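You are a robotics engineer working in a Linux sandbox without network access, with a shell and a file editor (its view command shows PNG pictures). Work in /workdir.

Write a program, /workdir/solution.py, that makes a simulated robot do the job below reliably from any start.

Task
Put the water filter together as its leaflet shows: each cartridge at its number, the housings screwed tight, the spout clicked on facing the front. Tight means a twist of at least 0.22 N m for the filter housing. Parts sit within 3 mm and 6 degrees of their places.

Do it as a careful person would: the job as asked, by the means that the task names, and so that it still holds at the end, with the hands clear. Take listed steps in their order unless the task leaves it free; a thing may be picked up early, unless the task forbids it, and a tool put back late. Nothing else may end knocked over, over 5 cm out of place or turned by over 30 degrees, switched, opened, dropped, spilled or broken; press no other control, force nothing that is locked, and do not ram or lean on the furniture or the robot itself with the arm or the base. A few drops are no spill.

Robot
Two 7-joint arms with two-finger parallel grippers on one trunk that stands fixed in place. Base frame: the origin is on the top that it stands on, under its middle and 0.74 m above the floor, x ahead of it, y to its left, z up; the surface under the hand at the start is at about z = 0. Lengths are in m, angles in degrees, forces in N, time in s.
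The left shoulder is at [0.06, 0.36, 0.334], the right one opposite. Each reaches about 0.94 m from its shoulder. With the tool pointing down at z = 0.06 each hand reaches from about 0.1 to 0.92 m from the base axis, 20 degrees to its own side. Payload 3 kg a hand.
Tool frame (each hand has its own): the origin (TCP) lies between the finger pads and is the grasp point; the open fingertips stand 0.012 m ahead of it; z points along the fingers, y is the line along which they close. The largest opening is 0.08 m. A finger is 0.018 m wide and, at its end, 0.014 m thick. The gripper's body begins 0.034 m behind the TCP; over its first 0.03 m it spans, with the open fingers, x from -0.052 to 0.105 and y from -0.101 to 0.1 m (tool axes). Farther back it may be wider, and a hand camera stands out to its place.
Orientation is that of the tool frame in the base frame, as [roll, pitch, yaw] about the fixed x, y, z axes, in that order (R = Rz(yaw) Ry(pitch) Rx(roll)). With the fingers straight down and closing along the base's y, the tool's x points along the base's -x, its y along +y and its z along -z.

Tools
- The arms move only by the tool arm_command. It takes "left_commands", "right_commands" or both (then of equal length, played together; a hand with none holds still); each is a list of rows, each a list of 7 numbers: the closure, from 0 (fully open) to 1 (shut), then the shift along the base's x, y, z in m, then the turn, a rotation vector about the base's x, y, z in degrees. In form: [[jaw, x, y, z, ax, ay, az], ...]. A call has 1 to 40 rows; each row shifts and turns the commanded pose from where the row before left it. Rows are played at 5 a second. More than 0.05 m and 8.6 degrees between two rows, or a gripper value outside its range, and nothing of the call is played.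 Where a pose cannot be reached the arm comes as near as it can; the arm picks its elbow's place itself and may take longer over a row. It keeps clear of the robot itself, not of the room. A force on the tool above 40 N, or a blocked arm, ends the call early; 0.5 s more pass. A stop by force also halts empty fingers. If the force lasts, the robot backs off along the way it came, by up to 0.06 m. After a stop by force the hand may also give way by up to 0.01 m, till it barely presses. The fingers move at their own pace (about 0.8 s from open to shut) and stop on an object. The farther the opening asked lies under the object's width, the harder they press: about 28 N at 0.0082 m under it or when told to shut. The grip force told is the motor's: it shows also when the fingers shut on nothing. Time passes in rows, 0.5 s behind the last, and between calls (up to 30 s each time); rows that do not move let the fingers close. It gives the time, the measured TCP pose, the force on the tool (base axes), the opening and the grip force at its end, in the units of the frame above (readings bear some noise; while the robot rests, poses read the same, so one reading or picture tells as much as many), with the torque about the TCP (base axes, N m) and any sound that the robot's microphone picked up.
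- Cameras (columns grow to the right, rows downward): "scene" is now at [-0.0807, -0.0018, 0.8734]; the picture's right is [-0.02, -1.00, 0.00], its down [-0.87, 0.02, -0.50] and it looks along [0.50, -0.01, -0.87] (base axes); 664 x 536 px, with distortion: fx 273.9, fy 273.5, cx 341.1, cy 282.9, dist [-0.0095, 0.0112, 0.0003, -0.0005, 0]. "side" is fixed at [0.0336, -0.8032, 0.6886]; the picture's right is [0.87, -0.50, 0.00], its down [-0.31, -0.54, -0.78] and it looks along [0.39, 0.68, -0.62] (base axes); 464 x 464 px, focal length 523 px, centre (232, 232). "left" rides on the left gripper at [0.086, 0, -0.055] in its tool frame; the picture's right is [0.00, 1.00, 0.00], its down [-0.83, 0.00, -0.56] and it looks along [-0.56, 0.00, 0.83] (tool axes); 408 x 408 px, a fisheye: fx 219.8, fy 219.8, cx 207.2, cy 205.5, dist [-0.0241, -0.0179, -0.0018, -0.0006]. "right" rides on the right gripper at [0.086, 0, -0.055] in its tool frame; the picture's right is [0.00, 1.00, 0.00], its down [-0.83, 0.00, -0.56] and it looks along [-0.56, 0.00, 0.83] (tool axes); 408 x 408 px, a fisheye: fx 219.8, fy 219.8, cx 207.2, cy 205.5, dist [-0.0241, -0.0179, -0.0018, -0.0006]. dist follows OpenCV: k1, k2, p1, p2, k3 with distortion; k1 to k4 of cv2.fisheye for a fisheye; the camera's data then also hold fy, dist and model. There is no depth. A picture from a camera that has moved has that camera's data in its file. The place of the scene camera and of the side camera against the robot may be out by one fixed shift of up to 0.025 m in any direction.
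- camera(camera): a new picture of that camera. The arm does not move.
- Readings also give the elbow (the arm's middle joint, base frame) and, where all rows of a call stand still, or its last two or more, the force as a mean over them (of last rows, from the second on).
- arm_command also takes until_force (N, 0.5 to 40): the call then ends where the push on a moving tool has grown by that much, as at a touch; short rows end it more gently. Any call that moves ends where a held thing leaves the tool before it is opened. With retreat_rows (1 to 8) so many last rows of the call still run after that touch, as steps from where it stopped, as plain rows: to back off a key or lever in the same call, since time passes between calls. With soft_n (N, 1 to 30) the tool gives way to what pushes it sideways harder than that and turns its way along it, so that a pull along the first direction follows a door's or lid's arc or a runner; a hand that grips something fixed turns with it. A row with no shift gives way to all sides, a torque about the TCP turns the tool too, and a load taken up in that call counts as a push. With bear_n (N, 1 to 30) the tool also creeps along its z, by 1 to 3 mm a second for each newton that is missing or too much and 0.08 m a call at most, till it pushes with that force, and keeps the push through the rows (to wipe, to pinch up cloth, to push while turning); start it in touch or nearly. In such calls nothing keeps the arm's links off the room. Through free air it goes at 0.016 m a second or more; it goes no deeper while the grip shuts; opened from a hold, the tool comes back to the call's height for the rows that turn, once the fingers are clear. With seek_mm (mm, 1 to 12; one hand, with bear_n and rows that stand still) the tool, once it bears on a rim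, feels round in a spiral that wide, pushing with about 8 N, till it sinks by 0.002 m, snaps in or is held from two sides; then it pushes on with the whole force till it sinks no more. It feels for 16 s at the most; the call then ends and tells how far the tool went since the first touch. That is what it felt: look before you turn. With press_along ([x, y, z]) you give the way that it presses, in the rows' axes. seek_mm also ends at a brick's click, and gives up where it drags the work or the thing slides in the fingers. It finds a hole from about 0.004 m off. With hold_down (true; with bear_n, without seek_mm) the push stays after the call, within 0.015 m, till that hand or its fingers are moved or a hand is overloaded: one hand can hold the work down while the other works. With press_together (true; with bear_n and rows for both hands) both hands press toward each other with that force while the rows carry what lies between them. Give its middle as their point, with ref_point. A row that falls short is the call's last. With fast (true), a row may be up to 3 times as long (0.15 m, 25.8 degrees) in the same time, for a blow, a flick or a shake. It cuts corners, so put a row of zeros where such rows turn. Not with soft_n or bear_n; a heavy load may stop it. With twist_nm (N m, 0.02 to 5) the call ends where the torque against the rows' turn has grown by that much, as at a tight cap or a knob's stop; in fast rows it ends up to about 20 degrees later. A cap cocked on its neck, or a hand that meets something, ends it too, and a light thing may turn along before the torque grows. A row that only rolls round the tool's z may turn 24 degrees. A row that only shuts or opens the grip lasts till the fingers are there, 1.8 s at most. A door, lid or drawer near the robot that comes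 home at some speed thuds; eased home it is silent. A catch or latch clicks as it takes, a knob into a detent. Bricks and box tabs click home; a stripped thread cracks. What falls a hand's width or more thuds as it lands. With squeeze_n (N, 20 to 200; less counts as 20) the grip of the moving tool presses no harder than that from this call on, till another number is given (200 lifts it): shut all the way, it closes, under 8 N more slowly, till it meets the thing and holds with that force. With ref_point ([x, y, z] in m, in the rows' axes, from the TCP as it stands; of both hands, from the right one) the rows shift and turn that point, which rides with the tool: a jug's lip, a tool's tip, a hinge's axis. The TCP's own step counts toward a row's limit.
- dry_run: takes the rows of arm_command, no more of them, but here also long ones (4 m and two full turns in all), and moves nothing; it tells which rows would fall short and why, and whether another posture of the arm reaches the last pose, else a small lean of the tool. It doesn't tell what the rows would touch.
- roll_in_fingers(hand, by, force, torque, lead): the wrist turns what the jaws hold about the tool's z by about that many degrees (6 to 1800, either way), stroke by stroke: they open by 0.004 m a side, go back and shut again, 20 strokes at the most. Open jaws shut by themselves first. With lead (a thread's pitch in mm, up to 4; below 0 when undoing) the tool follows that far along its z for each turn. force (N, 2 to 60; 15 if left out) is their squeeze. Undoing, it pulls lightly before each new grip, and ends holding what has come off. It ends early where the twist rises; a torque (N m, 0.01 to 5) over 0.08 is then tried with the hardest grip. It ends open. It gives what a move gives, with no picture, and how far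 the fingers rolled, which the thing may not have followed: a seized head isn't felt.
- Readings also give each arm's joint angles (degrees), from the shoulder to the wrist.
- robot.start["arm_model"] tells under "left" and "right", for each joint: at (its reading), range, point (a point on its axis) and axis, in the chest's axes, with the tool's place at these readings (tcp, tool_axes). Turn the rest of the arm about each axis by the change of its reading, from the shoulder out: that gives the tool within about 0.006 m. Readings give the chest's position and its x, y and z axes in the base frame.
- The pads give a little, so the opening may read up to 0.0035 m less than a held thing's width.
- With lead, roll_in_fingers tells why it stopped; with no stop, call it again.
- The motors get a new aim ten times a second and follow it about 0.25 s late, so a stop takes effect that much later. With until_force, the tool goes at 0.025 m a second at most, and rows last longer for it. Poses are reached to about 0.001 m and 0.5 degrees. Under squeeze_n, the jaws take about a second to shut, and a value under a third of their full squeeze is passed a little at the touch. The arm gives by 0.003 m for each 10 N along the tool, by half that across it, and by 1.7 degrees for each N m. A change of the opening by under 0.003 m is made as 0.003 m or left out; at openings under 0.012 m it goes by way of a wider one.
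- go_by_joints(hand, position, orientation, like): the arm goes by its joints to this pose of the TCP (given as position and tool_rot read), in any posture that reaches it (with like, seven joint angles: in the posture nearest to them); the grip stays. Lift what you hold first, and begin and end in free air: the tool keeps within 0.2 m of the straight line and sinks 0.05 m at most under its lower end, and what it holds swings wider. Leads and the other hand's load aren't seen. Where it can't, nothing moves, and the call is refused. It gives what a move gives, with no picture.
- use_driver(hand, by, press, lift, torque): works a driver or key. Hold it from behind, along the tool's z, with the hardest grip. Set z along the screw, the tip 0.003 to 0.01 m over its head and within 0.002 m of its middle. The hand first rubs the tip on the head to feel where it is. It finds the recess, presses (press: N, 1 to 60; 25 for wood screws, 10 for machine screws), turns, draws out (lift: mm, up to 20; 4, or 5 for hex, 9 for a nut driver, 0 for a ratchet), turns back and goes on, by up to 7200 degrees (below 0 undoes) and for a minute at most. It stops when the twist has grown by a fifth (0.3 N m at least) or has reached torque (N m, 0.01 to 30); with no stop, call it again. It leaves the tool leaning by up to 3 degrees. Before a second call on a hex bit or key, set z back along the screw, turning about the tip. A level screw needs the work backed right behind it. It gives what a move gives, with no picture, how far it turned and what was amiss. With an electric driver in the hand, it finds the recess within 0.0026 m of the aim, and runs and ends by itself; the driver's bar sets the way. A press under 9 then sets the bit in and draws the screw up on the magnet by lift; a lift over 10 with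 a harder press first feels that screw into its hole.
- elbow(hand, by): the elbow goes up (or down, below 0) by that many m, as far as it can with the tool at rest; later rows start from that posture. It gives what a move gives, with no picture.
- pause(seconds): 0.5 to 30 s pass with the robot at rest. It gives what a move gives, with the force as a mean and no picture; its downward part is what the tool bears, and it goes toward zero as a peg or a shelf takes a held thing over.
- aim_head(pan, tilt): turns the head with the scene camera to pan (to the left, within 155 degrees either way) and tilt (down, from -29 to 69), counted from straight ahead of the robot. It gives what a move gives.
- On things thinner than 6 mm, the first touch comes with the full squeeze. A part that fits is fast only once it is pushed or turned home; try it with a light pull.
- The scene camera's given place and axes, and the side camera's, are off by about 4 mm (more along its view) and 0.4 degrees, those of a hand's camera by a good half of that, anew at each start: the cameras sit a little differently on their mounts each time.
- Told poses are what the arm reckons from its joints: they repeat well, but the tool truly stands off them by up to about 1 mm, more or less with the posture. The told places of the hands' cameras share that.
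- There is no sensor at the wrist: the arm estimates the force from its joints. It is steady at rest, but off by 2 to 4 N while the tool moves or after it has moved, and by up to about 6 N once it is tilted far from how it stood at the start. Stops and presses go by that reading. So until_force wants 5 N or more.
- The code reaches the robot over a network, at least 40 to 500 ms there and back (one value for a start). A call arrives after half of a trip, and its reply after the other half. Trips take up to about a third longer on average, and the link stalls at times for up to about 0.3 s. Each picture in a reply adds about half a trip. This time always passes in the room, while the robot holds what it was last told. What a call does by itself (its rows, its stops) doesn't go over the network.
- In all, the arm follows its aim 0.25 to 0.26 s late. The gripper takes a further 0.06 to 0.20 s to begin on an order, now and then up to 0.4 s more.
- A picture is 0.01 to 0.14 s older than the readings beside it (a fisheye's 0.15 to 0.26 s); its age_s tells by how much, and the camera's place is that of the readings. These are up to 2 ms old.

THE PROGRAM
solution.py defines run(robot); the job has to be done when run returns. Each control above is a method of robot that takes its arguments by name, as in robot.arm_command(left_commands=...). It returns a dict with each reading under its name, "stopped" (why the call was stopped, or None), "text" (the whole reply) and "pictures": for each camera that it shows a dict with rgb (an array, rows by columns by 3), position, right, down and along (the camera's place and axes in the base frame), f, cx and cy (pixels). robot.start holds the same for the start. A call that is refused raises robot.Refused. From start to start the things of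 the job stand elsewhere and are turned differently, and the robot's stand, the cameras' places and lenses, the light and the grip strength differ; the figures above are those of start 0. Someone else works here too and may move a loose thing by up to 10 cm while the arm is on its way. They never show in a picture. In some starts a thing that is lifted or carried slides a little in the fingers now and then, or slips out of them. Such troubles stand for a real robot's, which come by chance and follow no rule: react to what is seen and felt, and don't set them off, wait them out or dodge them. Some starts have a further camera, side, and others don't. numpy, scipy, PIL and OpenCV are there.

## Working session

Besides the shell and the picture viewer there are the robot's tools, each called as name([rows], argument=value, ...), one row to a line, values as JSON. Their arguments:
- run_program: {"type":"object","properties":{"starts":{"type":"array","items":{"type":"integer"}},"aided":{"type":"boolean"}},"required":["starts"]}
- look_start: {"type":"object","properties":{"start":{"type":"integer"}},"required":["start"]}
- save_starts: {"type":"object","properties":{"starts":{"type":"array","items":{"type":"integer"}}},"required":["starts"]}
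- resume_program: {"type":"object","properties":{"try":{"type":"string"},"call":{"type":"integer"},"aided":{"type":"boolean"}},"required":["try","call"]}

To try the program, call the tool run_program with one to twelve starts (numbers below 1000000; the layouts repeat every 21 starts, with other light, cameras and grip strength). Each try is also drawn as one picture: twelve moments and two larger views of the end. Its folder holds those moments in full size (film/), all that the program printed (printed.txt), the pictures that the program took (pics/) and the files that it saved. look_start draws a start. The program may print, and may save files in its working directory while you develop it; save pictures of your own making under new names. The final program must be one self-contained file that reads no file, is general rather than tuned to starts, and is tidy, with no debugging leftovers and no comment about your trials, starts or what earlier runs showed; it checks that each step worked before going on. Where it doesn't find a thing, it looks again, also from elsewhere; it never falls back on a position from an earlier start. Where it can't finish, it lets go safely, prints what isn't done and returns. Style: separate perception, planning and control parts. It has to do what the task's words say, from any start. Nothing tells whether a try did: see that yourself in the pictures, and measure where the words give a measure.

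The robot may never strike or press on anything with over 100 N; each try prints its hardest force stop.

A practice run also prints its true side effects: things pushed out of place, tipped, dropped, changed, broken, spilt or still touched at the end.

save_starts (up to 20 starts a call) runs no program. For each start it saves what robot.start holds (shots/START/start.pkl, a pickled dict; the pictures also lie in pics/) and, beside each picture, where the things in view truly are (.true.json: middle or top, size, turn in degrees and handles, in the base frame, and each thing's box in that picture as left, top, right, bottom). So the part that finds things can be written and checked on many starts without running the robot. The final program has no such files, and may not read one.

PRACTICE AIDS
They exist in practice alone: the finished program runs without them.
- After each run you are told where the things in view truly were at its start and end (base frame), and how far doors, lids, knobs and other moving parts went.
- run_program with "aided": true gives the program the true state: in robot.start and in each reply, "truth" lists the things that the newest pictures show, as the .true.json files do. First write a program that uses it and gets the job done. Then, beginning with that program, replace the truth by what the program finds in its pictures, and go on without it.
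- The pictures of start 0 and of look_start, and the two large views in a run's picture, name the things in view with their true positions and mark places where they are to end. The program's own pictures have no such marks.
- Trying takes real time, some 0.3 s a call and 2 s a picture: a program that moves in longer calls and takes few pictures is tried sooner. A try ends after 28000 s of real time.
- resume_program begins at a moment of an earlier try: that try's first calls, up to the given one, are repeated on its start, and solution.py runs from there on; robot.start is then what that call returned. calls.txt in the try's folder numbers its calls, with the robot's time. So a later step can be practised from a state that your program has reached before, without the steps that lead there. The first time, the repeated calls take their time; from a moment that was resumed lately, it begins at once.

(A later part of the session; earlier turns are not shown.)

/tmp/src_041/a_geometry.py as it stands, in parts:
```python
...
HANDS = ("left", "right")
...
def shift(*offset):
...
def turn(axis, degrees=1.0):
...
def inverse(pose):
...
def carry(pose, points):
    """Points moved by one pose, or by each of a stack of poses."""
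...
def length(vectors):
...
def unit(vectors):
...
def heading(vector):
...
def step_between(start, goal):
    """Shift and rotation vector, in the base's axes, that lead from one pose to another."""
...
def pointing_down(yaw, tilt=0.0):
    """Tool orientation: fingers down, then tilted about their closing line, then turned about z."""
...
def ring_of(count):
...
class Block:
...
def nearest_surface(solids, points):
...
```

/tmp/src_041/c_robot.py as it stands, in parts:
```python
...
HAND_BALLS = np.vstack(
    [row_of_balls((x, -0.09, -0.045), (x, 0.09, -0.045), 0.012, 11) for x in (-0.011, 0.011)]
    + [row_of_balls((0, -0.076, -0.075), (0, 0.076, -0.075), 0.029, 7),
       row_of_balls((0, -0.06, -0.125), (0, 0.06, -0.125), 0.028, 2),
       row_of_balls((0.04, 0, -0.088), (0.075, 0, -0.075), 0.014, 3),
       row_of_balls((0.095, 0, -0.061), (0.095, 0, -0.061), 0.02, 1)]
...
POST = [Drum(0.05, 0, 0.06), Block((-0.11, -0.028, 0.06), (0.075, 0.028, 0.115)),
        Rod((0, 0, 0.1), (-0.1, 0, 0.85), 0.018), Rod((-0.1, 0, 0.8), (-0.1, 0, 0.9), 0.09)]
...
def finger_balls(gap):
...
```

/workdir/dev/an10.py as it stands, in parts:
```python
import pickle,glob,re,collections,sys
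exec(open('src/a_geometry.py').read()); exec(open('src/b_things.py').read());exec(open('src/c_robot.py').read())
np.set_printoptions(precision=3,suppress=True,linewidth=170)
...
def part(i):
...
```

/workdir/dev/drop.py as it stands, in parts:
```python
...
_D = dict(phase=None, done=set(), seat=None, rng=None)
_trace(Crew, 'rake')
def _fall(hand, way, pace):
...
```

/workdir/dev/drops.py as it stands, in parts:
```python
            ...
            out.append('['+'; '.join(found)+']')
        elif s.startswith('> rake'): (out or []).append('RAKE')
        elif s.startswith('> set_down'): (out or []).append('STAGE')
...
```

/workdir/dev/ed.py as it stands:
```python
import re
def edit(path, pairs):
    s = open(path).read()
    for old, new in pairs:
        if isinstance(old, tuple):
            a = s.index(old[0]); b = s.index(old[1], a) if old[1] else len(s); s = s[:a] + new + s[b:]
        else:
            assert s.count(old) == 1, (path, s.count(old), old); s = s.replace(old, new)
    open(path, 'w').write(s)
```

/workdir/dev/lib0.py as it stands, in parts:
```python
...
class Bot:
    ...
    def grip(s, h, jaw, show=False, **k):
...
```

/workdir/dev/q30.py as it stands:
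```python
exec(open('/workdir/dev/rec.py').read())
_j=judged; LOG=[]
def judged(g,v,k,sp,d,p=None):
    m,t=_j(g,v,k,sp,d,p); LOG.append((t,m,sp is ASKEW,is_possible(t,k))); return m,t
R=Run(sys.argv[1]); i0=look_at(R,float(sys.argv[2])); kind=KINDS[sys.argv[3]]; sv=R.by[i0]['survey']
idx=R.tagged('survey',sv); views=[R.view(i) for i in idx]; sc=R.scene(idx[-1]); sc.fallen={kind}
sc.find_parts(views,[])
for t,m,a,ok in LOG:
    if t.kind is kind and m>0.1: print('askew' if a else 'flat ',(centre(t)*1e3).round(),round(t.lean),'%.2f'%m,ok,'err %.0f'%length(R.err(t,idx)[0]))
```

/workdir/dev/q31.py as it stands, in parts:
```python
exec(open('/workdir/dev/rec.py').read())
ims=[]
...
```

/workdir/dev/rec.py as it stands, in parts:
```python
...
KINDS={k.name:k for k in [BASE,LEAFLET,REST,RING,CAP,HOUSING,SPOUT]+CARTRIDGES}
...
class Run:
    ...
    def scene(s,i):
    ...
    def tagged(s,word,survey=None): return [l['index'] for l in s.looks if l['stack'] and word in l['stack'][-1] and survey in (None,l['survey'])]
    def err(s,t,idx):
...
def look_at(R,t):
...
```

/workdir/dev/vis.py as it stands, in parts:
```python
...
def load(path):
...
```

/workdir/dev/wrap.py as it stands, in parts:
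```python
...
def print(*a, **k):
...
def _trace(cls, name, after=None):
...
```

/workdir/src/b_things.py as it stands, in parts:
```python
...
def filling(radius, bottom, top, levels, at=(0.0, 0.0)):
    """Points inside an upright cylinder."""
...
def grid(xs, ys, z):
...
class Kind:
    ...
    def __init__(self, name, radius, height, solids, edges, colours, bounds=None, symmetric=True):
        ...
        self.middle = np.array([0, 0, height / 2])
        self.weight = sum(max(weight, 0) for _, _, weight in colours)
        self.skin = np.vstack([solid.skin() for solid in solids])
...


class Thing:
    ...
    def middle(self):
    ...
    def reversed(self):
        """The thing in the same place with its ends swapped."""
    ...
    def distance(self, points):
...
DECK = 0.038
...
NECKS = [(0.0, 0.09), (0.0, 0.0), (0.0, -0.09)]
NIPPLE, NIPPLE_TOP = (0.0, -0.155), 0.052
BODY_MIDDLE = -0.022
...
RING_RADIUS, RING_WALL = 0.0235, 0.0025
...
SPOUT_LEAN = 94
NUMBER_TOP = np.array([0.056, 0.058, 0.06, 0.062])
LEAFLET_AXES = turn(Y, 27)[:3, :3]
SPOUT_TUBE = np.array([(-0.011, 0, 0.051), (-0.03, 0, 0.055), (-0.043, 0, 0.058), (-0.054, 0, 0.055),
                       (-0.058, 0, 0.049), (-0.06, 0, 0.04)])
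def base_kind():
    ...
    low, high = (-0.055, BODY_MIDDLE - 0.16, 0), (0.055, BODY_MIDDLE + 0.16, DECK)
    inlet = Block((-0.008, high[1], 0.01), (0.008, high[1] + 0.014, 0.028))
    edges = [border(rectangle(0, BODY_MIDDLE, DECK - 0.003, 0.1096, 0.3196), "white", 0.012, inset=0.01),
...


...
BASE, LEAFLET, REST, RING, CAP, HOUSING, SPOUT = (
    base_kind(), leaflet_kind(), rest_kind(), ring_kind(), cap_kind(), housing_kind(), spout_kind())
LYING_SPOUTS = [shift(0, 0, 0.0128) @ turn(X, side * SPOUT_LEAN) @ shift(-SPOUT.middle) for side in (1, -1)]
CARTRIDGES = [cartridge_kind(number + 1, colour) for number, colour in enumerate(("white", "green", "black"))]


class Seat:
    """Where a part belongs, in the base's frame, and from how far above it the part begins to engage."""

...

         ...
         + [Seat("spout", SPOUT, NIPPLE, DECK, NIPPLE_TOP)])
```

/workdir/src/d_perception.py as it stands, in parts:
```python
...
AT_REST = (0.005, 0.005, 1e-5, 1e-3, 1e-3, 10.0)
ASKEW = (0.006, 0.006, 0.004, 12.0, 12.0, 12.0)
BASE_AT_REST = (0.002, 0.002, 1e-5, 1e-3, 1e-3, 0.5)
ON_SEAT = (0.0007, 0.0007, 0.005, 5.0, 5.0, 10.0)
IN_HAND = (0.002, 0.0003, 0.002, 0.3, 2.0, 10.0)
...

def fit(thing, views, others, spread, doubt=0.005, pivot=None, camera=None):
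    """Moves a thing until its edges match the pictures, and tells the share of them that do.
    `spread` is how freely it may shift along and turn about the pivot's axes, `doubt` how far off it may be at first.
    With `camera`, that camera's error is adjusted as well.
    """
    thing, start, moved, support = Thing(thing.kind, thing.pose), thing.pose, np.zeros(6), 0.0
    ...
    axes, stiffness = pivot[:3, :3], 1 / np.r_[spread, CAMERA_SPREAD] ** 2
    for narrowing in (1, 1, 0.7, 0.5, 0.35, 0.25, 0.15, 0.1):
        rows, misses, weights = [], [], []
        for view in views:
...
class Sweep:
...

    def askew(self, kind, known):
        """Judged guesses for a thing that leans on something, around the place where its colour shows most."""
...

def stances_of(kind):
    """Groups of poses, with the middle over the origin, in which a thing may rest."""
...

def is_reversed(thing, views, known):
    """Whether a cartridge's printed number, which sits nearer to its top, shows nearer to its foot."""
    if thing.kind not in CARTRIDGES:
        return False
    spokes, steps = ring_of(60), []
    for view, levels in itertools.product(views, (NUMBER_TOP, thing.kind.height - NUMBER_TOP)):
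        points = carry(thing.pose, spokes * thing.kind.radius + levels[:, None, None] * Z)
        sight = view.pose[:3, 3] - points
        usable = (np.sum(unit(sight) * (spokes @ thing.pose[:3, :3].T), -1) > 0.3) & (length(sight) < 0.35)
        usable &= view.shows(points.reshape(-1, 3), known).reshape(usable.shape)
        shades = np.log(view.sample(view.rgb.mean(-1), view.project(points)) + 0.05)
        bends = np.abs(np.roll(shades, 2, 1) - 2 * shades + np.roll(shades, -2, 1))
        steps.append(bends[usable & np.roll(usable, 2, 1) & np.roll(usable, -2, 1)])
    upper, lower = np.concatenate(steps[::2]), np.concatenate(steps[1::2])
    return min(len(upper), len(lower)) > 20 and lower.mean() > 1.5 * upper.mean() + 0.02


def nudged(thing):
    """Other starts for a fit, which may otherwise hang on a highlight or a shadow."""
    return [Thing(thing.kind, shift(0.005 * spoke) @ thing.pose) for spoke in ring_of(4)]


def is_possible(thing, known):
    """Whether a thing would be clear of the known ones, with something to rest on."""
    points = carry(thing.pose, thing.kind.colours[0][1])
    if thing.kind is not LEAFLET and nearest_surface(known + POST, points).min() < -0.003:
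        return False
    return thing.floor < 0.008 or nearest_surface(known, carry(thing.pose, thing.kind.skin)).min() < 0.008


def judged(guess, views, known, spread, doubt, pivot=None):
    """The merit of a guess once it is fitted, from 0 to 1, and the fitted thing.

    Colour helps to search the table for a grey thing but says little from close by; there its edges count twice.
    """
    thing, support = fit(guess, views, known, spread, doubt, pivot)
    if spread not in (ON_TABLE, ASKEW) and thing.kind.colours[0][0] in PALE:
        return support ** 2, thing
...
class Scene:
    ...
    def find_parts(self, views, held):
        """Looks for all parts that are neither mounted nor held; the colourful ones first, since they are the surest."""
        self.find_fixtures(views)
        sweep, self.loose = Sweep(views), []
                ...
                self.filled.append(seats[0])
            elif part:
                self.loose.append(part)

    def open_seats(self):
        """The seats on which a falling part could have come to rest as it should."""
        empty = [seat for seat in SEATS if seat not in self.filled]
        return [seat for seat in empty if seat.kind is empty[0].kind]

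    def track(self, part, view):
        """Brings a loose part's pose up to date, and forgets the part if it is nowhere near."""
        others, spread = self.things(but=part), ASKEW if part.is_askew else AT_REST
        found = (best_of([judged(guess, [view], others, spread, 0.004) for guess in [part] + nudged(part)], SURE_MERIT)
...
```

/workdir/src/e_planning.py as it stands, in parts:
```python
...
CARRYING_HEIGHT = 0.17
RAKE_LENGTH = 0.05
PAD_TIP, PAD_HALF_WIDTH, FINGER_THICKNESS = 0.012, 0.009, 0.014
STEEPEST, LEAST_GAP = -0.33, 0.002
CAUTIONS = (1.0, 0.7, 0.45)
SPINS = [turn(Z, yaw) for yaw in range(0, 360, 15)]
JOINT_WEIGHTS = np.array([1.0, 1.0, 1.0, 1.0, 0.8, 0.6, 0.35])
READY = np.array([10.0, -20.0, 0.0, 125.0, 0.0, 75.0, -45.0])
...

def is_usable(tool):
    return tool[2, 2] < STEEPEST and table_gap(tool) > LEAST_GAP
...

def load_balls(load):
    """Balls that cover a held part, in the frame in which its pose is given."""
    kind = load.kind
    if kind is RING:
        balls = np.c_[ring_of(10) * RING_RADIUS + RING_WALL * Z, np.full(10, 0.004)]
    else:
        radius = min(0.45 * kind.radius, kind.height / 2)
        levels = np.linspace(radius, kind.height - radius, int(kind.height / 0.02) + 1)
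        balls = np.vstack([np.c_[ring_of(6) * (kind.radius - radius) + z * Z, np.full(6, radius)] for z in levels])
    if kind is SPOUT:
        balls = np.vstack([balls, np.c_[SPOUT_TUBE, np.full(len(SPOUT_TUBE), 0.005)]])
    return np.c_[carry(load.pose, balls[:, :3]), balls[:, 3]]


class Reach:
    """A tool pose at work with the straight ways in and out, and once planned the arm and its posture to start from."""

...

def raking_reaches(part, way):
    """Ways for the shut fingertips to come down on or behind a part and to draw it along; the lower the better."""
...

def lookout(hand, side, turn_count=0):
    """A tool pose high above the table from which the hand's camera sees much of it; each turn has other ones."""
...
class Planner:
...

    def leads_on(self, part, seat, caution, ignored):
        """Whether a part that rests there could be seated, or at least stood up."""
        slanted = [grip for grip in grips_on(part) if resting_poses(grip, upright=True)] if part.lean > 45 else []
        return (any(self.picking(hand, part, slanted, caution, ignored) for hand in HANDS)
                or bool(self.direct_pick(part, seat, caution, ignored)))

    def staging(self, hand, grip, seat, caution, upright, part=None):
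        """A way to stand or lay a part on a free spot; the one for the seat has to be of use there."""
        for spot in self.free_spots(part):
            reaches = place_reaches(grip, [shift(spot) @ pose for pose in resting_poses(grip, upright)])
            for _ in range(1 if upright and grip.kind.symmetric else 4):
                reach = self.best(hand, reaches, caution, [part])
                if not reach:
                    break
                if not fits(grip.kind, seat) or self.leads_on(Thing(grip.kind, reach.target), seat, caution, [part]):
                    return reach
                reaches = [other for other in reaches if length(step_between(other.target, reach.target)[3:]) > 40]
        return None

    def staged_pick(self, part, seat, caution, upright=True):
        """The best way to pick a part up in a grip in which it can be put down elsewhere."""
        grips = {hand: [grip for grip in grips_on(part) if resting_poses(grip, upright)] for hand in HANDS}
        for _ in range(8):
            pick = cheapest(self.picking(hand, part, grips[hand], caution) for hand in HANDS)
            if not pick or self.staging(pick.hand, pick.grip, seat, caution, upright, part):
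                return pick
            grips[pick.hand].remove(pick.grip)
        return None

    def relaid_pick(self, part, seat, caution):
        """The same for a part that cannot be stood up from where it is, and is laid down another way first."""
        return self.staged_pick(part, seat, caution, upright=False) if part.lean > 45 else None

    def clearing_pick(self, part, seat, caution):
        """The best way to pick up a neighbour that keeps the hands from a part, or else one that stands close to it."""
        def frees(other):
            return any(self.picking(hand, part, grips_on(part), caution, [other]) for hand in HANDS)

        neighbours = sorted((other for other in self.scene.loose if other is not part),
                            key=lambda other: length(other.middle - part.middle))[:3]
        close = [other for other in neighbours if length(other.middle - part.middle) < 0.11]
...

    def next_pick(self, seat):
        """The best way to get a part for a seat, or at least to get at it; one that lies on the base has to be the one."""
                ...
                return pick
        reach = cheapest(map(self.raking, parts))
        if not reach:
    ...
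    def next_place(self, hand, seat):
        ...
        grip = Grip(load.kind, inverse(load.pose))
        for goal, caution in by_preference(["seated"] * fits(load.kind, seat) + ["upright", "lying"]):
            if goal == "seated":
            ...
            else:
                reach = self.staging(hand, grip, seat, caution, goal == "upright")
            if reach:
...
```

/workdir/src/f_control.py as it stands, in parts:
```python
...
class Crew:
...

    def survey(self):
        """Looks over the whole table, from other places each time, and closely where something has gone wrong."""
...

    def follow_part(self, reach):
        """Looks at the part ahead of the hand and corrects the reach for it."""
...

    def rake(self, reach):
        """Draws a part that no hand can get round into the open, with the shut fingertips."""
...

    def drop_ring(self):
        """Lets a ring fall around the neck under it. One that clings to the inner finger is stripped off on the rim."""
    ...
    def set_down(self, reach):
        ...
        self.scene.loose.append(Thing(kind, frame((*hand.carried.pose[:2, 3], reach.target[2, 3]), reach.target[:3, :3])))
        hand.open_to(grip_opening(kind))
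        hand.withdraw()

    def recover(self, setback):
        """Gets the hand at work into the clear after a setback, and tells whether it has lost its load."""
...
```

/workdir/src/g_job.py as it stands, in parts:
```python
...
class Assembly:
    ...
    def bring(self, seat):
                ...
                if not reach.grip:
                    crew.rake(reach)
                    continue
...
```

```bash
cd /workdir; rm -rf /tmp/src_042; cp -r src /tmp/src_042; cat > /tmp/e1.py <<'E'
exec(open('/workdir/dev/ed.py').read())
edit('src/b_things.py', [
("inlet = Block((-0.008, high[1], 0.01), (0.008, high[1] + 0.014, 0.028))", "inlet = Block((0.013, high[1], 0.012), (0.027, high[1] + 0.014, 0.026))"),
('''class Seat:
''', '''def load_balls(load):
    """Balls that cover a part, in the frame in which its pose is given."""
    kind = load.kind
    if kind is RING:
        balls = np.c_[ring_of(10) * RING_RADIUS + RING_WALL * Z, np.full(10, 0.004)]
    else:
        radius = min(0.45 * kind.radius, kind.height / 2)
        levels = np.linspace(radius, kind.height - radius, int(kind.height / 0.02) + 1)
        balls = np.vstack([np.c_[ring_of(6) * (kind.radius - radius) + z * Z, np.full(6, radius)] for z in levels])
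    if kind is SPOUT:
        balls = np.vstack([balls, np.c_[SPOUT_TUBE, np.full(len(SPOUT_TUBE), 0.005)]])
    return np.c_[carry(load.pose, balls[:, :3]), balls[:, 3]]


class Seat:
'''),
('''        self.weight = sum(''', '''        self.flesh = np.vstack([points for _, points, weight in colours if weight > 0])
        self.weight = sum('''),
('''LYING_SPOUTS = [shift(0, 0, 0.0128) @ turn(X, side * SPOUT_LEAN) @ shift(-SPOUT.middle) for side in (1, -1)]
''', '''SPOUT.lying = shift(0, 0, 0.0128) @ turn(Y, SPOUT_LEAN) @ shift(-SPOUT.middle)
LYING_SPOUTS = [SPOUT.lying @ turn(Z, roll) for roll in (90, -90)]
'''),
('''NUMBER_TOP = np.array([0.056, 0.058, 0.06, 0.062])
''', '''NUMBER_TOP = np.array([0.056, 0.058, 0.06, 0.062])
CAP_RIM, CAP_HOLLOW = (0.0182, 0.017), (0.016, 0.015, 0.0135)
'''),
])
edit('src/d_perception.py', [
('''ASKEW = (0.006, 0.006, 0.004, 12.0, 12.0, 12.0)
''', '''ASKEW = (0.006, 0.006, 0.004, 12.0, 12.0, 12.0)
PROPPED = (0.003, 0.003, 0.001, 3.0, 3.0, 3.0)
'''),
(('''    def askew(self, kind, known):''', '''def stances_of(kind):'''), '''    def leaning(self, kind, known):
        """Guesses for a thing that leans on something, around the place where its colour shows most."""
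        heights = np.arange(0.01, 0.16, 0.008)
        blobs = self.scores([(kind.colours[0][0], filling(0.012, -0.004, 0.004, 2), 1)], [shift(z * Z) for z in heights], known)
        level, i, j = np.unravel_index(np.argmax(blobs), blobs.shape)
        near = Sweep(self.views, self.spots[i, j], 0.045)
        for attitudes in attitudes_of(kind):
            stances = [shift(z * Z - attitude[:3, :3] @ kind.middle) @ attitude
                       for z in heights[level] + np.arange(-8, 9) * CELL for attitude in attitudes]
            stances = [stance for stance in stances if Thing(kind, stance).floor > -0.004]
            yield from near.guesses(kind, stances, known, 1) if stances else []

    def on_deck(self, kind, known):
        """Guesses for a pale thing that lies on the base, where only its edges give it away."""
        spots = carry(known[0].pose, grid(np.linspace(-0.048, 0.048, 7), BODY_MIDDLE + np.linspace(-0.152, 0.152, 20), DECK))
        found = []
        for spot in spots[self.wanted.all() | (length(spots - self.spots.mean((0, 1))) < 0.13)]:
            views = sorted(self.views, key=lambda view: length(view.pose[:3, 3] - spot))[:3]
            guesses = [Thing(kind, shift(spot) @ turn(Z, yaw) @ kind.lying) for yaw in range(0, 180 if kind.symmetric else 360, 22)]
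            found += [fit(guess, views, known, ON_TABLE, 0.008, rounds=3) for guess in guesses if is_possible(guess, known)]
        return [thing for thing, _ in sorted(found, key=lambda pair: -pair[1])[:12]]

    def askew(self, kind, known, likeliest):
        """Judged guesses for a fallen thing that does not rest plainly on the table. They count a little less."""
        def refined(guesses):
            found = [judged(fit(guess, self.views, known, ASKEW, 0.008)[0], self.views, known, ASKEW, 0.004) for guess in guesses]
            return [(0.75 * merit, thing) for merit, thing in found]

        found = refined(self.leaning(kind, known)) if kind.symmetric else refined(filter(None, [best_of(likeliest, 0)]))
        if kind.colours[0][0] in PALE and not best_of(likeliest, SURE_MERIT):
            found += refined(self.on_deck(kind, known))
        if found and kind is SPOUT:
            found += refined(Thing(kind, best_of(found, -1).pose @ turn(Z, roll)) for roll in range(20, 360, 20))
        return found

    def find(self, kind, known, expected=None, fallen=False):
        """The thing of that kind that the views bear out best, or None. An expected one is given some preference."""
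        def possible(judgements):
            return [(merit, thing) for merit, thing in judgements if is_possible(thing, known)]

        count = 4 if kind.colours[0][0] in PALE else 2
        guesses = [guess for stances in stances_of(kind) for guess in self.guesses(kind, stances, known, count)]
        guesses += [guess.reversed() for guess in guesses if kind is HOUSING and 45 < guess.lean < 135]
        found = possible(judged(guess, self.views, known, ON_TABLE, 0.008) for guess in guesses)
        if best_of(found):
            found += possible(judged(guess, self.views, known, ON_TABLE, 0.004) for guess in nudged(best_of(found)))
        if expected:
            merit, thing = judged(expected, self.views, known, ON_TABLE, 0.004)
            found.append((1.5 * merit, thing))
        if fallen and not best_of(found, BEYOND_DOUBT):
            found += possible(self.askew(kind, known, found))
        thing = best_of(found)
        return thing.reversed() if thing and fallen and is_reversed(thing, self.views, known) else thing


'''),
(('''def is_reversed(thing, views, known):''', '''    spokes, steps = ring_of(60), []'''), '''def is_reversed(thing, views, known):
    """Whether a part that has the same outline either way round shows its top where its foot was taken to be."""
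    if thing.kind is CAP:
        return sum(hollow_on_top(thing, view, known) for view in views) > 0
    return thing.kind in CARTRIDGES and number_near_foot(thing, views, known)


def hollow_on_top(cap, view, known):
    """A vote, the stronger the closer the view, by the dark inner wall that shows within the rim of a cap's open end."""
    eye = carry(inverse(cap.pose), view.pose[:3, 3])
    face = (eye[2] > 0) * CAP.height * Z
    far_side = ring_of(36)[ring_of(36) @ unit(eye * (1, 1, 0)) < 0.1]
    points = carry(cap.pose, np.multiply.outer(CAP_RIM + CAP_HOLLOW, far_side) + face)
    shown = view.shows(points.reshape(-1, 3), known).reshape(points.shape[:2]).all(0)
    if shown.sum() < 6 or length(eye - face) > 0.3 or abs(unit(eye - face)[2]) < 0.3:
        return 0.0
    shades = np.log(view.sample(view.rgb[..., 0], view.project(points[:, shown])) + 0.05)
    hollow = np.median(shades[:len(CAP_RIM)].max(0) - shades[len(CAP_RIM):].min(0)) > 0.08
    return (1 if hollow == (eye[2] > 0) else -1) / length(eye) ** 2


def number_near_foot(thing, views, known):
    """Whether a cartridge's printed number, which sits nearer to its top, shows nearer to its foot."""
'''),
(('''def is_possible(thing, known):''', '''def judged('''), '''def is_possible(thing, known):
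    """Whether a thing would be clear of the known ones, with something to rest on or to lean against."""
    points = np.maximum(carry(thing.pose, thing.kind.flesh), (-np.inf, -np.inf, 0.006))
    if thing.kind is not LEAFLET and nearest_surface(known + POST, points).min() < -0.003:
        return False
    if thing.floor < 0.008 and not thing.is_askew:
        return True
    balls = load_balls(thing)
    return (nearest_surface(known + POST, balls[:, :3]) - balls[:, 3]).min() < 0.007


'''),
("if spread not in (ON_TABLE, ASKEW) and", "if spread != ON_TABLE and"),
("ASKEW if part.is_askew else AT_REST", "PROPPED if part.is_askew else AT_REST"),
("def fit(thing, views, others, spread, doubt=0.005, pivot=None, camera=None):", "def fit(thing, views, others, spread, doubt=0.005, pivot=None, camera=None, rounds=8):"),
("    for narrowing in (1, 1, 0.7, 0.5, 0.35, 0.25, 0.15, 0.1):\n", "    for narrowing in (1, 1, 0.7, 0.5, 0.35, 0.25, 0.15, 0.1)[::-(-8 // rounds)]:\n"),
('''        """Looks for all parts that are neither mounted nor held; the colourful ones first, since they are the surest."""
''', '''        """Looks for all parts that are neither mounted nor held; the colourful ones first, since they are the surest."""
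'''),
])
edit('src/e_planning.py', [
(('def load_balls(load):', 'class Reach:'), ''),
("RAKE_LENGTH = 0.05\n", "SHOVE_LENGTH = 0.06\n"),
(('def is_usable(tool):', 'class Reach:'), '''def is_usable(tool, play=0.0):
    """Whether the hand can work in that pose, also if it comes out tilted by so much more."""
    return all(each[2, 2] < STEEPEST and table_gap(each) > LEAST_GAP for each in (tool @ turn(Y, tilt) for tilt in {play, -play}))


def resting_poses(grip, lean, play=0.0):
    """Poses over the origin in which a part can be stood up, laid down or stood on its head from that grip."""
    kind = grip.kind
    as_held = kind.lying @ turn(Z, -heading(grip.tool[:2, 2]))
    stances = {UPRIGHT: [np.eye(4)], LYING: LYING_SPOUTS if kind is SPOUT else [as_held], INVERTED: [kind.inverted]}[lean]
    if kind is SPOUT and lean == LYING and not any(is_usable(stance @ grip.tool) for stance in stances):
        stances = [shift(0, 0, -Thing(kind, as_held).floor) @ as_held]
    return [spin @ stance for stance in stances if is_usable(stance @ grip.tool, play) for spin in SPINS]


def grips_to_rest(part, lean):
    """The grips on a part from which it can be put down with that lean, even if it turns a little in the fingers."""
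    return [grip for grip in grips_on(part) if resting_poses(grip, lean, play=3.0)]


'''),
("CAUTIONS = (1.0, 0.7, 0.45)\n", "CAUTIONS = (1.0, 0.7, 0.45)\nUPRIGHT, LYING, INVERTED = 0, 90, 180\n"),
(('def raking_reaches(part, way):', 'def lookout('), '''def shoving_reaches(part):
    """Ways for the shut fingertips to come down beside a part, or behind it on the deck, and to shove it along."""
    balls, reaches, backs = np.vstack([HAND_BALLS, finger_balls(0.0)]), [], np.arange(0.12, 0, -0.002)
    levels = max(part.floor + 0.004, part.middle[2] - 0.012), DECK + 0.004
    sides = [(side, 0) for side in (0, 90, 180, 270)] + [(side, end) for side in (90, 270) for end in (0.33, -0.33)]
    for (side, end), level, yaw, tilt in itertools.product(sides, levels, (0, 90, 180, 270), (0, 25, -25)):
        course, aim = heading(part.pose[:2, 2]) + side, part.middle + end * part.kind.height * part.pose[:3, 2]
        ahead, tool = turn(Z, course)[:3, 0], shift(*aim[:2], level + pad_drop(tilt, 0)) @ pointing_down(course + yaw, tilt)
        gaps = part.distance(carry(tool, balls[:, :3]) - backs[:, None, None] * ahead) - balls[:, 3]
        first = np.argmax(gaps.min(1) < 0.004)
        if first and gaps[first, :len(HAND_BALLS)].min() > 0.008:
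            reaches += [Reach(shift(-backs[first - 1] * ahead) @ tool, LIFT * Z, SHOVE_LENGTH * turn(Z, course + slant)[:3, 0],
                              balls, 4 * abs(tilt) + 2 * abs(slant) + 200 * abs(end), part=part) for slant in (0, 30, -30)]
    return reaches


'''),
(('    def leads_on(self', '    def next_pick('), '''    def leads_on(self, part, seat, caution, ignored):
        """Whether a part that rests there could be seated, or at least turned nearer to upright."""
        slanted = grips_to_rest(part, LYING if part.lean > 135 else UPRIGHT) if part.lean > 45 else []
        return (any(self.picking(hand, part, slanted, caution, ignored) for hand in HANDS)
                or bool(self.direct_pick(part, seat, caution, ignored)))

    def staging(self, hand, grip, seat, caution, lean, part=None):
        """A way to put a part down on a free spot; the one for the seat has to be of use there."""
        for spot in self.free_spots(part):
            reaches = place_reaches(grip, [shift(spot) @ pose for pose in resting_poses(grip, lean)])
            for _ in range(1 if lean != LYING and grip.kind.symmetric else 4):
                reach = self.best(hand, reaches, caution, [part])
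                if not reach:
                    break
                if not fits(grip.kind, seat) or self.leads_on(Thing(grip.kind, reach.target), seat, caution, [part]):
                    return reach
                reaches = [other for other in reaches if length(step_between(other.target, reach.target)[3:]) > 40]
        return None

    def staged_pick(self, part, seat, caution, lean=UPRIGHT):
        """The best way to pick a part up in a grip in which it can be put down elsewhere."""
        grips = {hand: grips_to_rest(part, lean) for hand in HANDS}
        for _ in range(8):
            pick = cheapest(self.picking(hand, part, grips[hand], caution) for hand in HANDS)
            if not pick or self.staging(pick.hand, pick.grip, seat, caution, lean, part):
                return pick
            grips[pick.hand].remove(pick.grip)
        return None

    def relaid_pick(self, part, seat, caution):
        """The same for a part that cannot be stood up from where it is, and is laid down another way first."""
        return self.staged_pick(part, seat, caution, LYING) if part.lean > 45 else None

    def clearing_pick(self, part, seat, caution):
        """The best way to pick up a neighbour that keeps the hands from a part, alone or with others."""
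        def free(*others):
            return any(self.picking(hand, part, grips_on(part), caution, others) for hand in HANDS)

        neighbours = sorted((other for other in self.scene.loose if other is not part),
                            key=lambda other: length(other.middle - part.middle))[:3]
        close = [other for other in neighbours if length(other.middle - part.middle) < 0.11 and free(*neighbours)]
        picks = (plan(other, seat, caution) for other in [*filter(free, neighbours), *close]
                 for plan in (self.staged_pick, self.relaid_pick))
        return next(filter(None, picks), None)

    def shoving(self, part):
        """The best way to shove a part a little way towards more room."""
        others, skin, reaches = self.scene.things(but=part) + POST, carry(part.pose, part.kind.skin), []
        least = min(nearest_surface(others, skin).min(), 0.003) - 0.003
        for reach in shoving_reaches(part):
            if nearest_surface(others, skin + np.outer((0.1, 0.2, 0.4, 0.7, 1), reach.way_out)[:, None]).min() > least:
                reach.cost += 12000 * (self.spot_costs(part.middle[None] + reach.way_out, part)[0] + 0.12)
                reaches.append(reach)
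        found = (cheapest(self.best(hand, reaches, caution, [part]) for hand in HANDS) for caution in CAUTIONS[1:])
        return next(filter(None, found), None)

'''),
("map(self.raking, parts)", "map(self.shoving, parts)"),
('''["upright", "lying"]):''', '''[UPRIGHT, LYING, INVERTED]):'''),
('''caution, goal == "upright")''', '''caution, goal)'''),
])
edit('src/f_control.py', [
(('    def survey(self):', '    def follow_part('), '''    def close_views(self, point):
        return [view for tools in close_lookouts(point)
                for view in self.view_from([self.hand.name], tools) or self.view_from(HANDS, tools)]

    def survey(self):
        """Looks over the whole table, from other places each time; closely at a mishap and where a part has strayed."""
        self.surveys += 1
        before, held, mishap, self.mishap = self.scene.loose, [thing.kind for thing in self.held()], self.mishap, None
        views = [] if mishap is None else self.close_views(mishap)
        for side, name in (0.42, "right"), (0.42, "left"), (0.13, "left"), (0.13, "right"):
            views += self.view_from([name], [lookout(name, side, self.surveys - 1)])
            if side < 0.2 and name not in self.calibrated:
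                self.scene.find_fixtures(views)
                for tool in base_lookouts(self.scene.base, self.hands[name].arm):
                    views += self.view_from([name], [tool])
                self.scene.calibrate(self.cameras[name], [view for view in views if view.camera is self.cameras[name]])
                self.calibrated.add(name)
        missing = self.scene.find_parts(views, held)
        doubts = self.scene.strays(before)
        if missing and self.scene.fallen:
            doubts.append(carry(self.scene.base.pose, (*(NECKS + [NIPPLE])[self.surveys % 4], 0)))
        doubts = [point for point in doubts if mishap is None or length((point - mishap)[:2]) > 0.09]
        if doubts:
            self.scene.find_parts(views + self.close_views(doubts[0]), held)

'''),
(('    def rake(self, reach):', '    def drop_ring('), '''    def shove(self, reach):
        """Shoves a part that no hand can get round into the open, with the shut fingertips."""
        hand = self.hands[reach.hand]
        hand.open_to(0.0)
        self.begin(reach)
        self.follow_part(reach)
        hand.glide(shift(0, 0, 0.05) @ reach.tool)
        hand.glide(reach.tool, 0.004, until_force=9)
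        hand.play(hand.steps_to(shift(reach.way_out) @ hand.pose, 0.003), until_force=15)
        hand.glide(shift(reach.way_in) @ hand.pose)
        self.planner.failed.append(reach)
        self.scene.fallen.add(reach.part.kind)
        self.mishap = reach.part.middle + reach.way_out
        self.survey()

'''),
('''        hand.open_to(grip_opening(kind))
        hand.withdraw()

    def recover''', '''        self.planner.failed.append(reach)
        hand.open_to(grip_opening(kind))
        hand.withdraw()

    def recover'''),
])
edit('src/d_perception.py', [
('''        """Looks for all parts that are neither mounted nor held; the colourful ones first, since they are the surest."""
''', '''        """Looks for all parts that are neither mounted nor held, the surest colours first. Tells whether any is missing."""
'''),
('''            elif part:
                self.loose.append(part)
''', '''            elif part:
                self.loose.append(part)
        return len(self.loose) + len(self.filled) + len(held) < len(SEATS)

    def strays(self, before):
        """The places of those parts of a kind that has been dropped which are not where one was before."""
        return [part.middle for part in self.loose if part.kind in self.fallen
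                and all(length(part.middle - old.middle) > 0.015 for old in before if old.kind is part.kind)]
'''),
])
edit('src/g_job.py', [("crew.rake(reach)", "crew.shove(reach)")])
edit('dev/drop.py', [("_trace(Crew, 'rake')", "_trace(Crew, 'shove')")])
edit('dev/drops.py', [("'> rake'", "('> rake','> shove')")])
E
python3 /tmp/e1.py; grep -n "LYING_SPOUTS\|\.lying" src/*.py | cut -c1-170; export OPENBLAS_NUM_THREADS=1; timeout 280 python3 dev/q29.py runs/042_start18 2173 spout; timeout 280 python3 dev/q29.py runs/042_start19 2812 spout
```

```text
src/b_things.py:65:        self.lying = shift(0, 0, radius) @ turn(Y, 90) @ shift(-self.middle)
src/b_things.py:214:SPOUT.lying = shift(0, 0, 0.0128) @ turn(Y, SPOUT_LEAN) @ shift(-SPOUT.middle)
src/b_things.py:215:LYING_SPOUTS = [SPOUT.lying @ turn(Z, roll) for roll in (90, -90)]
src/d_perception.py:312:            guesses = [Thing(kind, shift(spot) @ turn(Z, yaw) @ kind.lying) for yaw in range(0, 180 if kind.symmetric else 360, 22)]
src/d_perception.py:357:        return [[np.eye(4)], [shift(0, 0, DECK)], spun(kind.lying, range(0, 180, 12))]
src/d_perception.py:363:        return [spun(pose, range(0, 360, 12)) for pose in [np.eye(4)] + LYING_SPOUTS]
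src/d_perception.py:364:    return [[np.eye(4)], spun(kind.lying, range(0, 360, 12))] + [[kind.inverted]] * (kind is HOUSING)
src/e_planning.py:113:    as_held = kind.lying @ turn(Z, -heading(grip.tool[:2, 2]))
src/e_planning.py:114:    stances = {UPRIGHT: [np.eye(4)], LYING: LYING_SPOUTS if kind is SPOUT else [as_held], INVERTED: [kind.inverted]}[lean]
58s [1072, 1074, 1076, 1078, 1081, 1083, 1086]
true [0.424, -0.15, 0.035] 95 -7.0
found [ 0.427 -0.147  0.031] 0 [ 2.716  3.083 -3.5  ]
60s [1201, 1203, 1205, 1207, 1210, 1212, 1215]
true [0.314, -0.075, 0.075] 95 -30.0
found [ 0.315 -0.073  0.074] 97 [ 1.279  2.171 -1.457]
```

```bash
cd /workdir; export OPENBLAS_NUM_THREADS=1; timeout 570 python3 dev/q30.py runs/042_start18 2173 spout | sort -k1,1 | awk '!s[$0]++' | head -30
```

```text
askew [ 427. -146.   30.] 8 0.16 True err 7
askew [317. -43.  21.] 98 0.15 False err 152
askew [317. -43.  22.] 98 0.17 False err 152
askew [318. -36.  69.] 96 0.16 True err 159
askew [321.  16.  63.] 112 0.22 False err 197
askew [321. -36.  69.] 97 0.25 False err 157
askew [322.  11.  80.] 88 0.24 True err 196
askew [324. -22.  67.] 102 0.21 False err 166
askew [325.  15.  72.] 103 0.21 False err 196
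askew [325. -41.  20.] 97 0.17 False err 148
askew [330. -24.  75.] 99 0.18 True err 163
askew [331. -35.  68.] 97 0.14 True err 151
askew [333. -40.  23.] 97 0.17 False err 143
askew [336. -35.  66.] 95 0.14 True err 148
askew [340. -40.  28.] 97 0.18 False err 139
askew [343. -35.  58.] 95 0.15 False err 143
askew [345. -38.  35.] 98 0.17 False err 137
askew [346. -36.  51.] 96 0.16 True err 139
askew [347. -36.  44.] 95 0.11 True err 138
askew [348.  56.  73.] 95 0.19 True err 223
askew [384. 128.  71.] 90 0.19 False err 283
askew [393.  13.  75.] 99 0.11 False err 171
askew [393.  36.  76.] 101 0.18 False err 193
askew [398.  99.  76.] 91 0.17 False err 254
askew [399. 126.  80.] 88 0.17 False err 281
flat  [ 406. -155.   32.] 0 0.14 True err 19
flat  [ 407. -140.   31.] 0 0.13 True err 20
flat  [ 415. -153.   13.] 94 0.21 True err 24
flat  [ 418. -164.   13.] 94 0.14 True err 27
flat  [ 420. -148.   13.] 94 0.15 False err 23
```

```bash
cd /workdir; cat > /tmp/e2.py <<'E'
exec(open('/workdir/dev/ed.py').read())
edit('src/d_perception.py', [
(('''    def on_deck(self, kind, known):''', '''def stances_of(kind):'''), '''    def fittest(self, guesses, known):
        """The few of many guesses whose edges the nearest views bear out best."""
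        found = [fit(guess, sorted(self.views, key=lambda view: length(view.pose[:3, 3] - guess.middle))[:3],
                     known, ON_TABLE, 0.008, stride=3) for guess in guesses if is_possible(guess, known)]
        return [thing for thing, _ in sorted(found, key=lambda pair: -pair[1])[:10]]

    def on_deck(self, kind, known):
        """Guesses for a pale thing that lies on the base, where only its edges give it away."""
        spots = carry(known[0].pose, grid(np.linspace(-0.048, 0.048, 7), BODY_MIDDLE + np.linspace(-0.152, 0.152, 20), DECK))
        spots = [spot for spot in spots if length(self.spots[self.wanted] - spot).min() < DECK + CELL]
        yaws = range(0, 180 if kind.symmetric else 360, 22)
        return self.fittest([Thing(kind, shift(spot) @ turn(Z, yaw) @ kind.lying) for spot in spots for yaw in yaws], known)

    def askew(self, kind, known, plain):
        """Judged guesses for a fallen thing that does not rest plainly on the table. They count a little less."""
        guesses = [*self.leaning(kind, known)] if kind.symmetric else [thing for _, thing in plain if thing.lean > 45]
        if kind.colours[0][0] in PALE and not best_of(possible(plain, known), SURE_MERIT):
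            guesses += self.on_deck(kind, known)
        if kind is SPOUT:
            guesses = self.fittest([Thing(kind, guess.pose @ turn(Z, roll)) for guess in guesses for roll in range(0, 360, 20)], known)
        found = [judged(fit(guess, self.views, known, ASKEW, 0.008)[0], self.views, known, ASKEW, 0.004) for guess in guesses]
        return [(0.75 * merit, thing) for merit, thing in found]

    def find(self, kind, known, expected=None, fallen=False):
        """The thing of that kind that the views bear out best, or None. An expected one is given some preference."""
        count = 4 if kind.colours[0][0] in PALE else 2
        guesses = [guess for stances in stances_of(kind) for guess in self.guesses(kind, stances, known, count)]
        guesses += [guess.reversed() for guess in guesses if kind is HOUSING and 45 < guess.lean < 135]
        found = [judged(guess, self.views, known, ON_TABLE, 0.008) for guess in guesses]
        if best_of(found):
            found += [judged(guess, self.views, known, ON_TABLE, 0.004) for guess in nudged(best_of(found))]
        if expected:
            merit, thing = judged(expected, self.views, known, ON_TABLE, 0.004)
            found.append((1.5 * merit, thing))
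        if fallen and not best_of(possible(found, known), BEYOND_DOUBT):
            found += self.askew(kind, known, found)
        thing = best_of(possible(found, known))
        return thing.reversed() if thing and fallen and is_reversed(thing, self.views, known) else thing


'''),
('''def judged(guess''', '''def possible(judgements, known):
    return [(merit, thing) for merit, thing in judgements if is_possible(thing, known)]


def judged(guess'''),
("camera=None, rounds=8):", "camera=None, stride=1):"),
("[::-(-8 // rounds)]", "[::stride]"),
("    With `camera`, that camera's error is adjusted as well.\n", "    With `camera`, that camera's error is adjusted as well. A longer `stride` makes for a quick, rough fit.\n"),
])
E
python3 /tmp/e2.py; export OPENBLAS_NUM_THREADS=1; (timeout 570 python3 dev/q30.py runs/042_start18 2173 spout | grep True | sort -k6,6 | awk '{print $(NF-3),$0}' | sort -rn | cut -d' ' -f2- | uniq | head -8) > /tmp/o1 & (timeout 570 python3 dev/q30.py runs/042_start19 2812 spout | grep True | awk '{print $(NF-3),$0}' | sort -rn | cut -d' ' -f2- | uniq | head -8) > /tmp/o2; wait; cat /tmp/o1; echo; cat /tmp/o2
```

```text
flat  [ 427. -147.   31.] 0 0.24 True err 5
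askew [322.  12.  80.] 88 0.24 True err 196
askew [348.  12.  45.] 97 0.23 True err 180
flat  [ 426. -144.   32.] 0 0.21 True err 7
flat  [ 421. -147.   31.] 0 0.21 True err 6
flat  [ 415. -153.   13.] 94 0.21 True err 24
flat  [ 427. -153.   31.] 0 0.20 True err 5
flat  [ 431. -149.   31.] 0 0.19 True err 8

askew [315. -73.  74.] 97 0.46 True err 3
askew [309. -69.  74.] 96 0.32 True err 8
askew [321. -76.  71.] 97 0.30 True err 8
askew [302. -66.  72.] 97 0.30 True err 15
askew [291. -61.  62.] 97 0.30 True err 30
askew [288. -60.  52.] 97 0.29 True err 37
askew [294. -61.  65.] 98 0.28 True err 26
askew [288. -61.  46.] 97 0.27 True err 41
```

```bash
cd /workdir; export OPENBLAS_NUM_THREADS=1; cat > dev/q32.py <<'E'
exec(open('/workdir/dev/rec.py').read())
R=Run('runs/042_start18'); i0=look_at(R,2173); idx=R.tagged('survey',R.by[i0]['survey']); views=[R.view(i) for i in idx]; sc=R.scene(idx[-1]); sc.find_fixtures(views); sc.loose=[]; known=sc.things()
sw=Sweep(views); sc.fixtures+=[sw.find(REST,known)]; known=sc.things()
gs=[g for st in stances_of(SPOUT) for g in sw.guesses(SPOUT,st,known,4)]
for g in gs:
    m,t=judged(g,views,known,ON_TABLE,0.008); print('%.2f'%m,t.middle*1e3,round(t.lean),round(heading(t.pose[:2,2])),is_possible(t,known))
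old=R.scene(idx[-1]+3 if idx[-1]+3 in R.by else [l['index'] for l in R.looks if l['index']>idx[-1]][0]).loose[0]; print('old',old.middle*1e3,heading(old.pose[:2,2]))
near=sorted(views,key=lambda v:length(v.pose[:3,3]-old.middle))[:3]
for roll in range(0,360,20):
    g=Thing(SPOUT,old.pose@turn(Z,roll))
    if g.floor>-0.005: t,s=fit(g,near,known,ON_TABLE,0.008,stride=3); m,u=judged(fit(t,views,known,ASKEW,0.008)[0],views,known,ASKEW,0.004); print(roll,is_possible(g,known),'%.2f %.2f'%(s,m),R.err(u,idx)[0],is_possible(u,known))
E
timeout 500 python3 dev/q32.py
```

```text
0.14 [ 430.065 -161.895   31.5  ] 0 65 True
0.24 [ 430.725 -171.087   31.5  ] 0 -121 True
0.13 [ 431.035 -140.827   31.5  ] 0 -102 True
0.09 [ 431.249 -129.266   31.5  ] 0 -146 True
0.10 [ 457.234 -128.544   12.8  ] 94 -52 True
0.10 [ 382.442 -184.589   12.8  ] 94 84 True
0.21 [ 413.363 -177.641   12.8  ] 94 -3 True
0.15 [ 431.06  -169.817   12.8  ] 94 27 False
0.14 [ 419.465 -188.126   12.8  ] 94 3 True
0.08 [ 388.718 -188.868   12.8  ] 94 -47 True
old [ 434.293 -152.551   12.8  ] 81.8289789271312
0 False 0.54 0.34 [-12.856   1.742 -19.239] False
20 False 0.57 0.33 [-12.091   1.681 -14.031] False
40 False 0.46 0.26 [-6.202  1.407 -5.055] False
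60 True 0.64 0.39 [-0.699  1.277 -0.72 ] True
80 True 0.49 0.34 [ 1.756  0.888 -0.474] True
100 True 0.48 0.21 [12.891 -1.105  1.8  ] True
120 True 0.45 0.18 [21.302 -1.477 -1.547] True
140 True 0.40 0.16 [28.382 -3.348 -6.564] True
160 True 0.36 0.13 [ 33.899  -5.719 -15.686] True
180 True 0.35 0.13 [ 34.551  -6.279 -22.988] True
```

```bash
cd /workdir; cat > /tmp/e3.py <<'E'
exec(open('/workdir/dev/ed.py').read())
edit('src/d_perception.py', [
('''    def askew(self, kind, known, plain):
        """Judged guesses for a fallen thing that does not rest plainly on the table. They count a little less."""
        guesses = [*self.leaning(kind, known)] if kind.symmetric else [thing for _, thing in plain if thing.lean > 45]
        if kind.colours[0][0] in PALE and not best_of(possible(plain, known), SURE_MERIT):
            guesses += self.on_deck(kind, known)
        if kind is SPOUT:
''', '''    def askew(self, kind, known, unseen):
        """Judged guesses for a fallen thing that does not rest plainly on the table. They count a little less."""
        if kind is SPOUT:
            raised = [turn(Z, yaw) @ kind.lying @ turn(Z, roll) for yaw in range(0, 360, 12) for roll in (0, 40, -40)]
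            guesses = self.fittest(self.guesses(kind, raised, known, 12), known)
        else:
            guesses = list(self.leaning(kind, known))
        if unseen and kind.colours[0][0] in PALE:
            guesses += self.on_deck(kind, known)
        if kind is SPOUT:
'''),
('''        if fallen and not best_of(possible(found, known), BEYOND_DOUBT):
            found += self.askew(kind, known, found)
        thing = best_of(possible(found, known))
''', '''        if fallen and not best_of(found, BEYOND_DOUBT):
            found += possible(self.askew(kind, known, unseen=not best_of(found, SURE_MERIT)))
        thing = best_of(found)
'''),
('''        count = 4 if kind.colours[0][0] in PALE else 2
''', '''        def possible(judgements):
            return [(merit, thing) for merit, thing in judgements if is_possible(thing, known)]

        count = 4 if kind.colours[0][0] in PALE else 2
'''),
("found = [judged(guess, self.views, known, ON_TABLE, 0.008) for guess in guesses]", "found = possible(judged(guess, self.views, known, ON_TABLE, 0.008) for guess in guesses)"),
("found += [judged(guess, self.views, known, ON_TABLE, 0.004) for guess in nudged(best_of(found))]", "found += possible(judged(guess, self.views, known, ON_TABLE, 0.004) for guess in nudged(best_of(found)))"),
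(('def possible(judgements, known):', 'def judged(guess'), ''),
])
E
python3 /tmp/e3.py; export OPENBLAS_NUM_THREADS=1; 
cat > dev/q33.py <<'E'
# replays every survey after a drop and lists what is off:  runs...
exec(open('/workdir/dev/rec.py').read())
import re
for run in sys.argv[1:]:
    R=Run(run); drops=[(float(m[1]),m[2]) for m in re.finditer(r'([\d.]+) +DROP \w+ (cartridge \d|\w+) at',open(run+'/log.txt').read())]
    for t,name in drops:
        i0=look_at(R,t+1)
        if i0 is None or not R.by[i0]['stack'][-1].startswith('survey'): continue
        idx=R.tagged('survey',R.by[i0]['survey']); views=[R.view(i) for i in idx]; sc=R.scene(idx[-1]); kind=KINDS[name]; sc.fallen={kind}; n=len(sc.filled)
        t0=time.time(); missing=sc.find_parts(views,[]); out=[]
        for p in sc.loose:
            e,x=R.err(p,idx); tilt=x['tilt'] if x else -1
            dl=min(abs(p.lean-tilt),abs(180-p.lean-tilt)) if p.kind is RING else abs(p.lean-tilt)
            if length(e)>6 or dl>6 or p.is_askew: out.append('%s%s l%.0f/%d e%.0f'%('' if length(e)<6 and dl<6 else '!!',p.kind.name,p.lean,tilt,length(e)))
        print(run[-7:],int(t),name,'%.0fs'%(time.time()-t0),'MISSING'*missing,'seated'*(len(sc.filled)>n),*out,flush=True)
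    del R
E
(timeout 3000 python3 dev/q33.py runs/042_start1{8,6,4} > /tmp/o1 2>&1 &  timeout 3000 python3 dev/q33.py runs/042_start1{9,7,5} > /tmp/o2 2>&1; wait); cat /tmp/o1 /tmp/o2
```

```text
Still running in the background as job /tmp/bash_jobs.1000/5297cc83c1cb (pid 11086).
```

```bash
cat /tmp/o1 /tmp/o2 | sed 's/start//' | awk '{printf "%s; ", $0} END {print ""}' | fold -w 4000
```

```text
18 88 ring 24s  ; 18 234 ring 25s   ring l65/66 e1; 18 881 cartridge 1 57s MISSING ; 18 1002 cartridge 2 18s  ; 18 1133 cartridge 3 21s  ; 18 1357 cap 17s  ; 18 1499 housing 18s  ; 18 1712 housing 25s  ; 18 2170 spout 60s   spout l96/95 e2; 16 98 ring 23s  ; 16 239 ring 25s  ; 16 388 ring 23s  ; 16 618 cartridge 1 23s  ; 16 756 cartridge 2 24s  seated; 16 855 cartridge 3 52s  seated; 16 965 cap 19s  ; 16 1774 housing 11s  ; 16 2001 spout 18s  ; 14 97 ring 27s  seated; 14 228 ring 29s  seated; 14 580 cartridge 1 28s  ; 14 779 cartridge 2 25s  ; 14 1574 cartridge 3 23s  ; 14 1740 cap 21s  ; 14 1867 cap 21s  ; 14 2232 cap 18s  ; 19 96 ring 25s   ring l19/20 e2; 19 248 ring 25s   !!ring l0/8 e4; 19 386 ring 21s  ; 19 538 cartridge 1 22s  ; 19 680 cartridge 2 24s  ; 19 1299 cartridge 3 19s  ; 19 1478 cap 20s  ; 19 2155 housing 22s  ; 19 2576 housing 12s  ; 19 2809 spout 64s   spout l97/95 e3; 17 108 ring 24s  ; 17 276 ring 26s   ring l67/67 e0; 17 2659 cartridge 1 25s  ; 17 2808 cartridge 2 21s  ; 17 3013 cartridge 3 21s   !!cap l90/0 e13; 17 3606 cap 21s  ; 17 3867 cap 15s  ; 17 3996 housing 25s MISSING ; 17 4282 housing 17s MISSING ; 17 5020 spout 20s  ; 15 91 ring 24s  ; 15 244 ring 24s  ; 15 378 ring 22s  ; 15 501 cartridge 1 27s  ; 15 676 cartridge 2 24s  ; 15 881 cartridge 3 53s  seated; 15 978 cap 19s  ; 15 1104 cap 21s  ; 15 1315 housing 18s  ; 15 1773 housing 13s  ; 15 2165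 spout 14s  ; 
```

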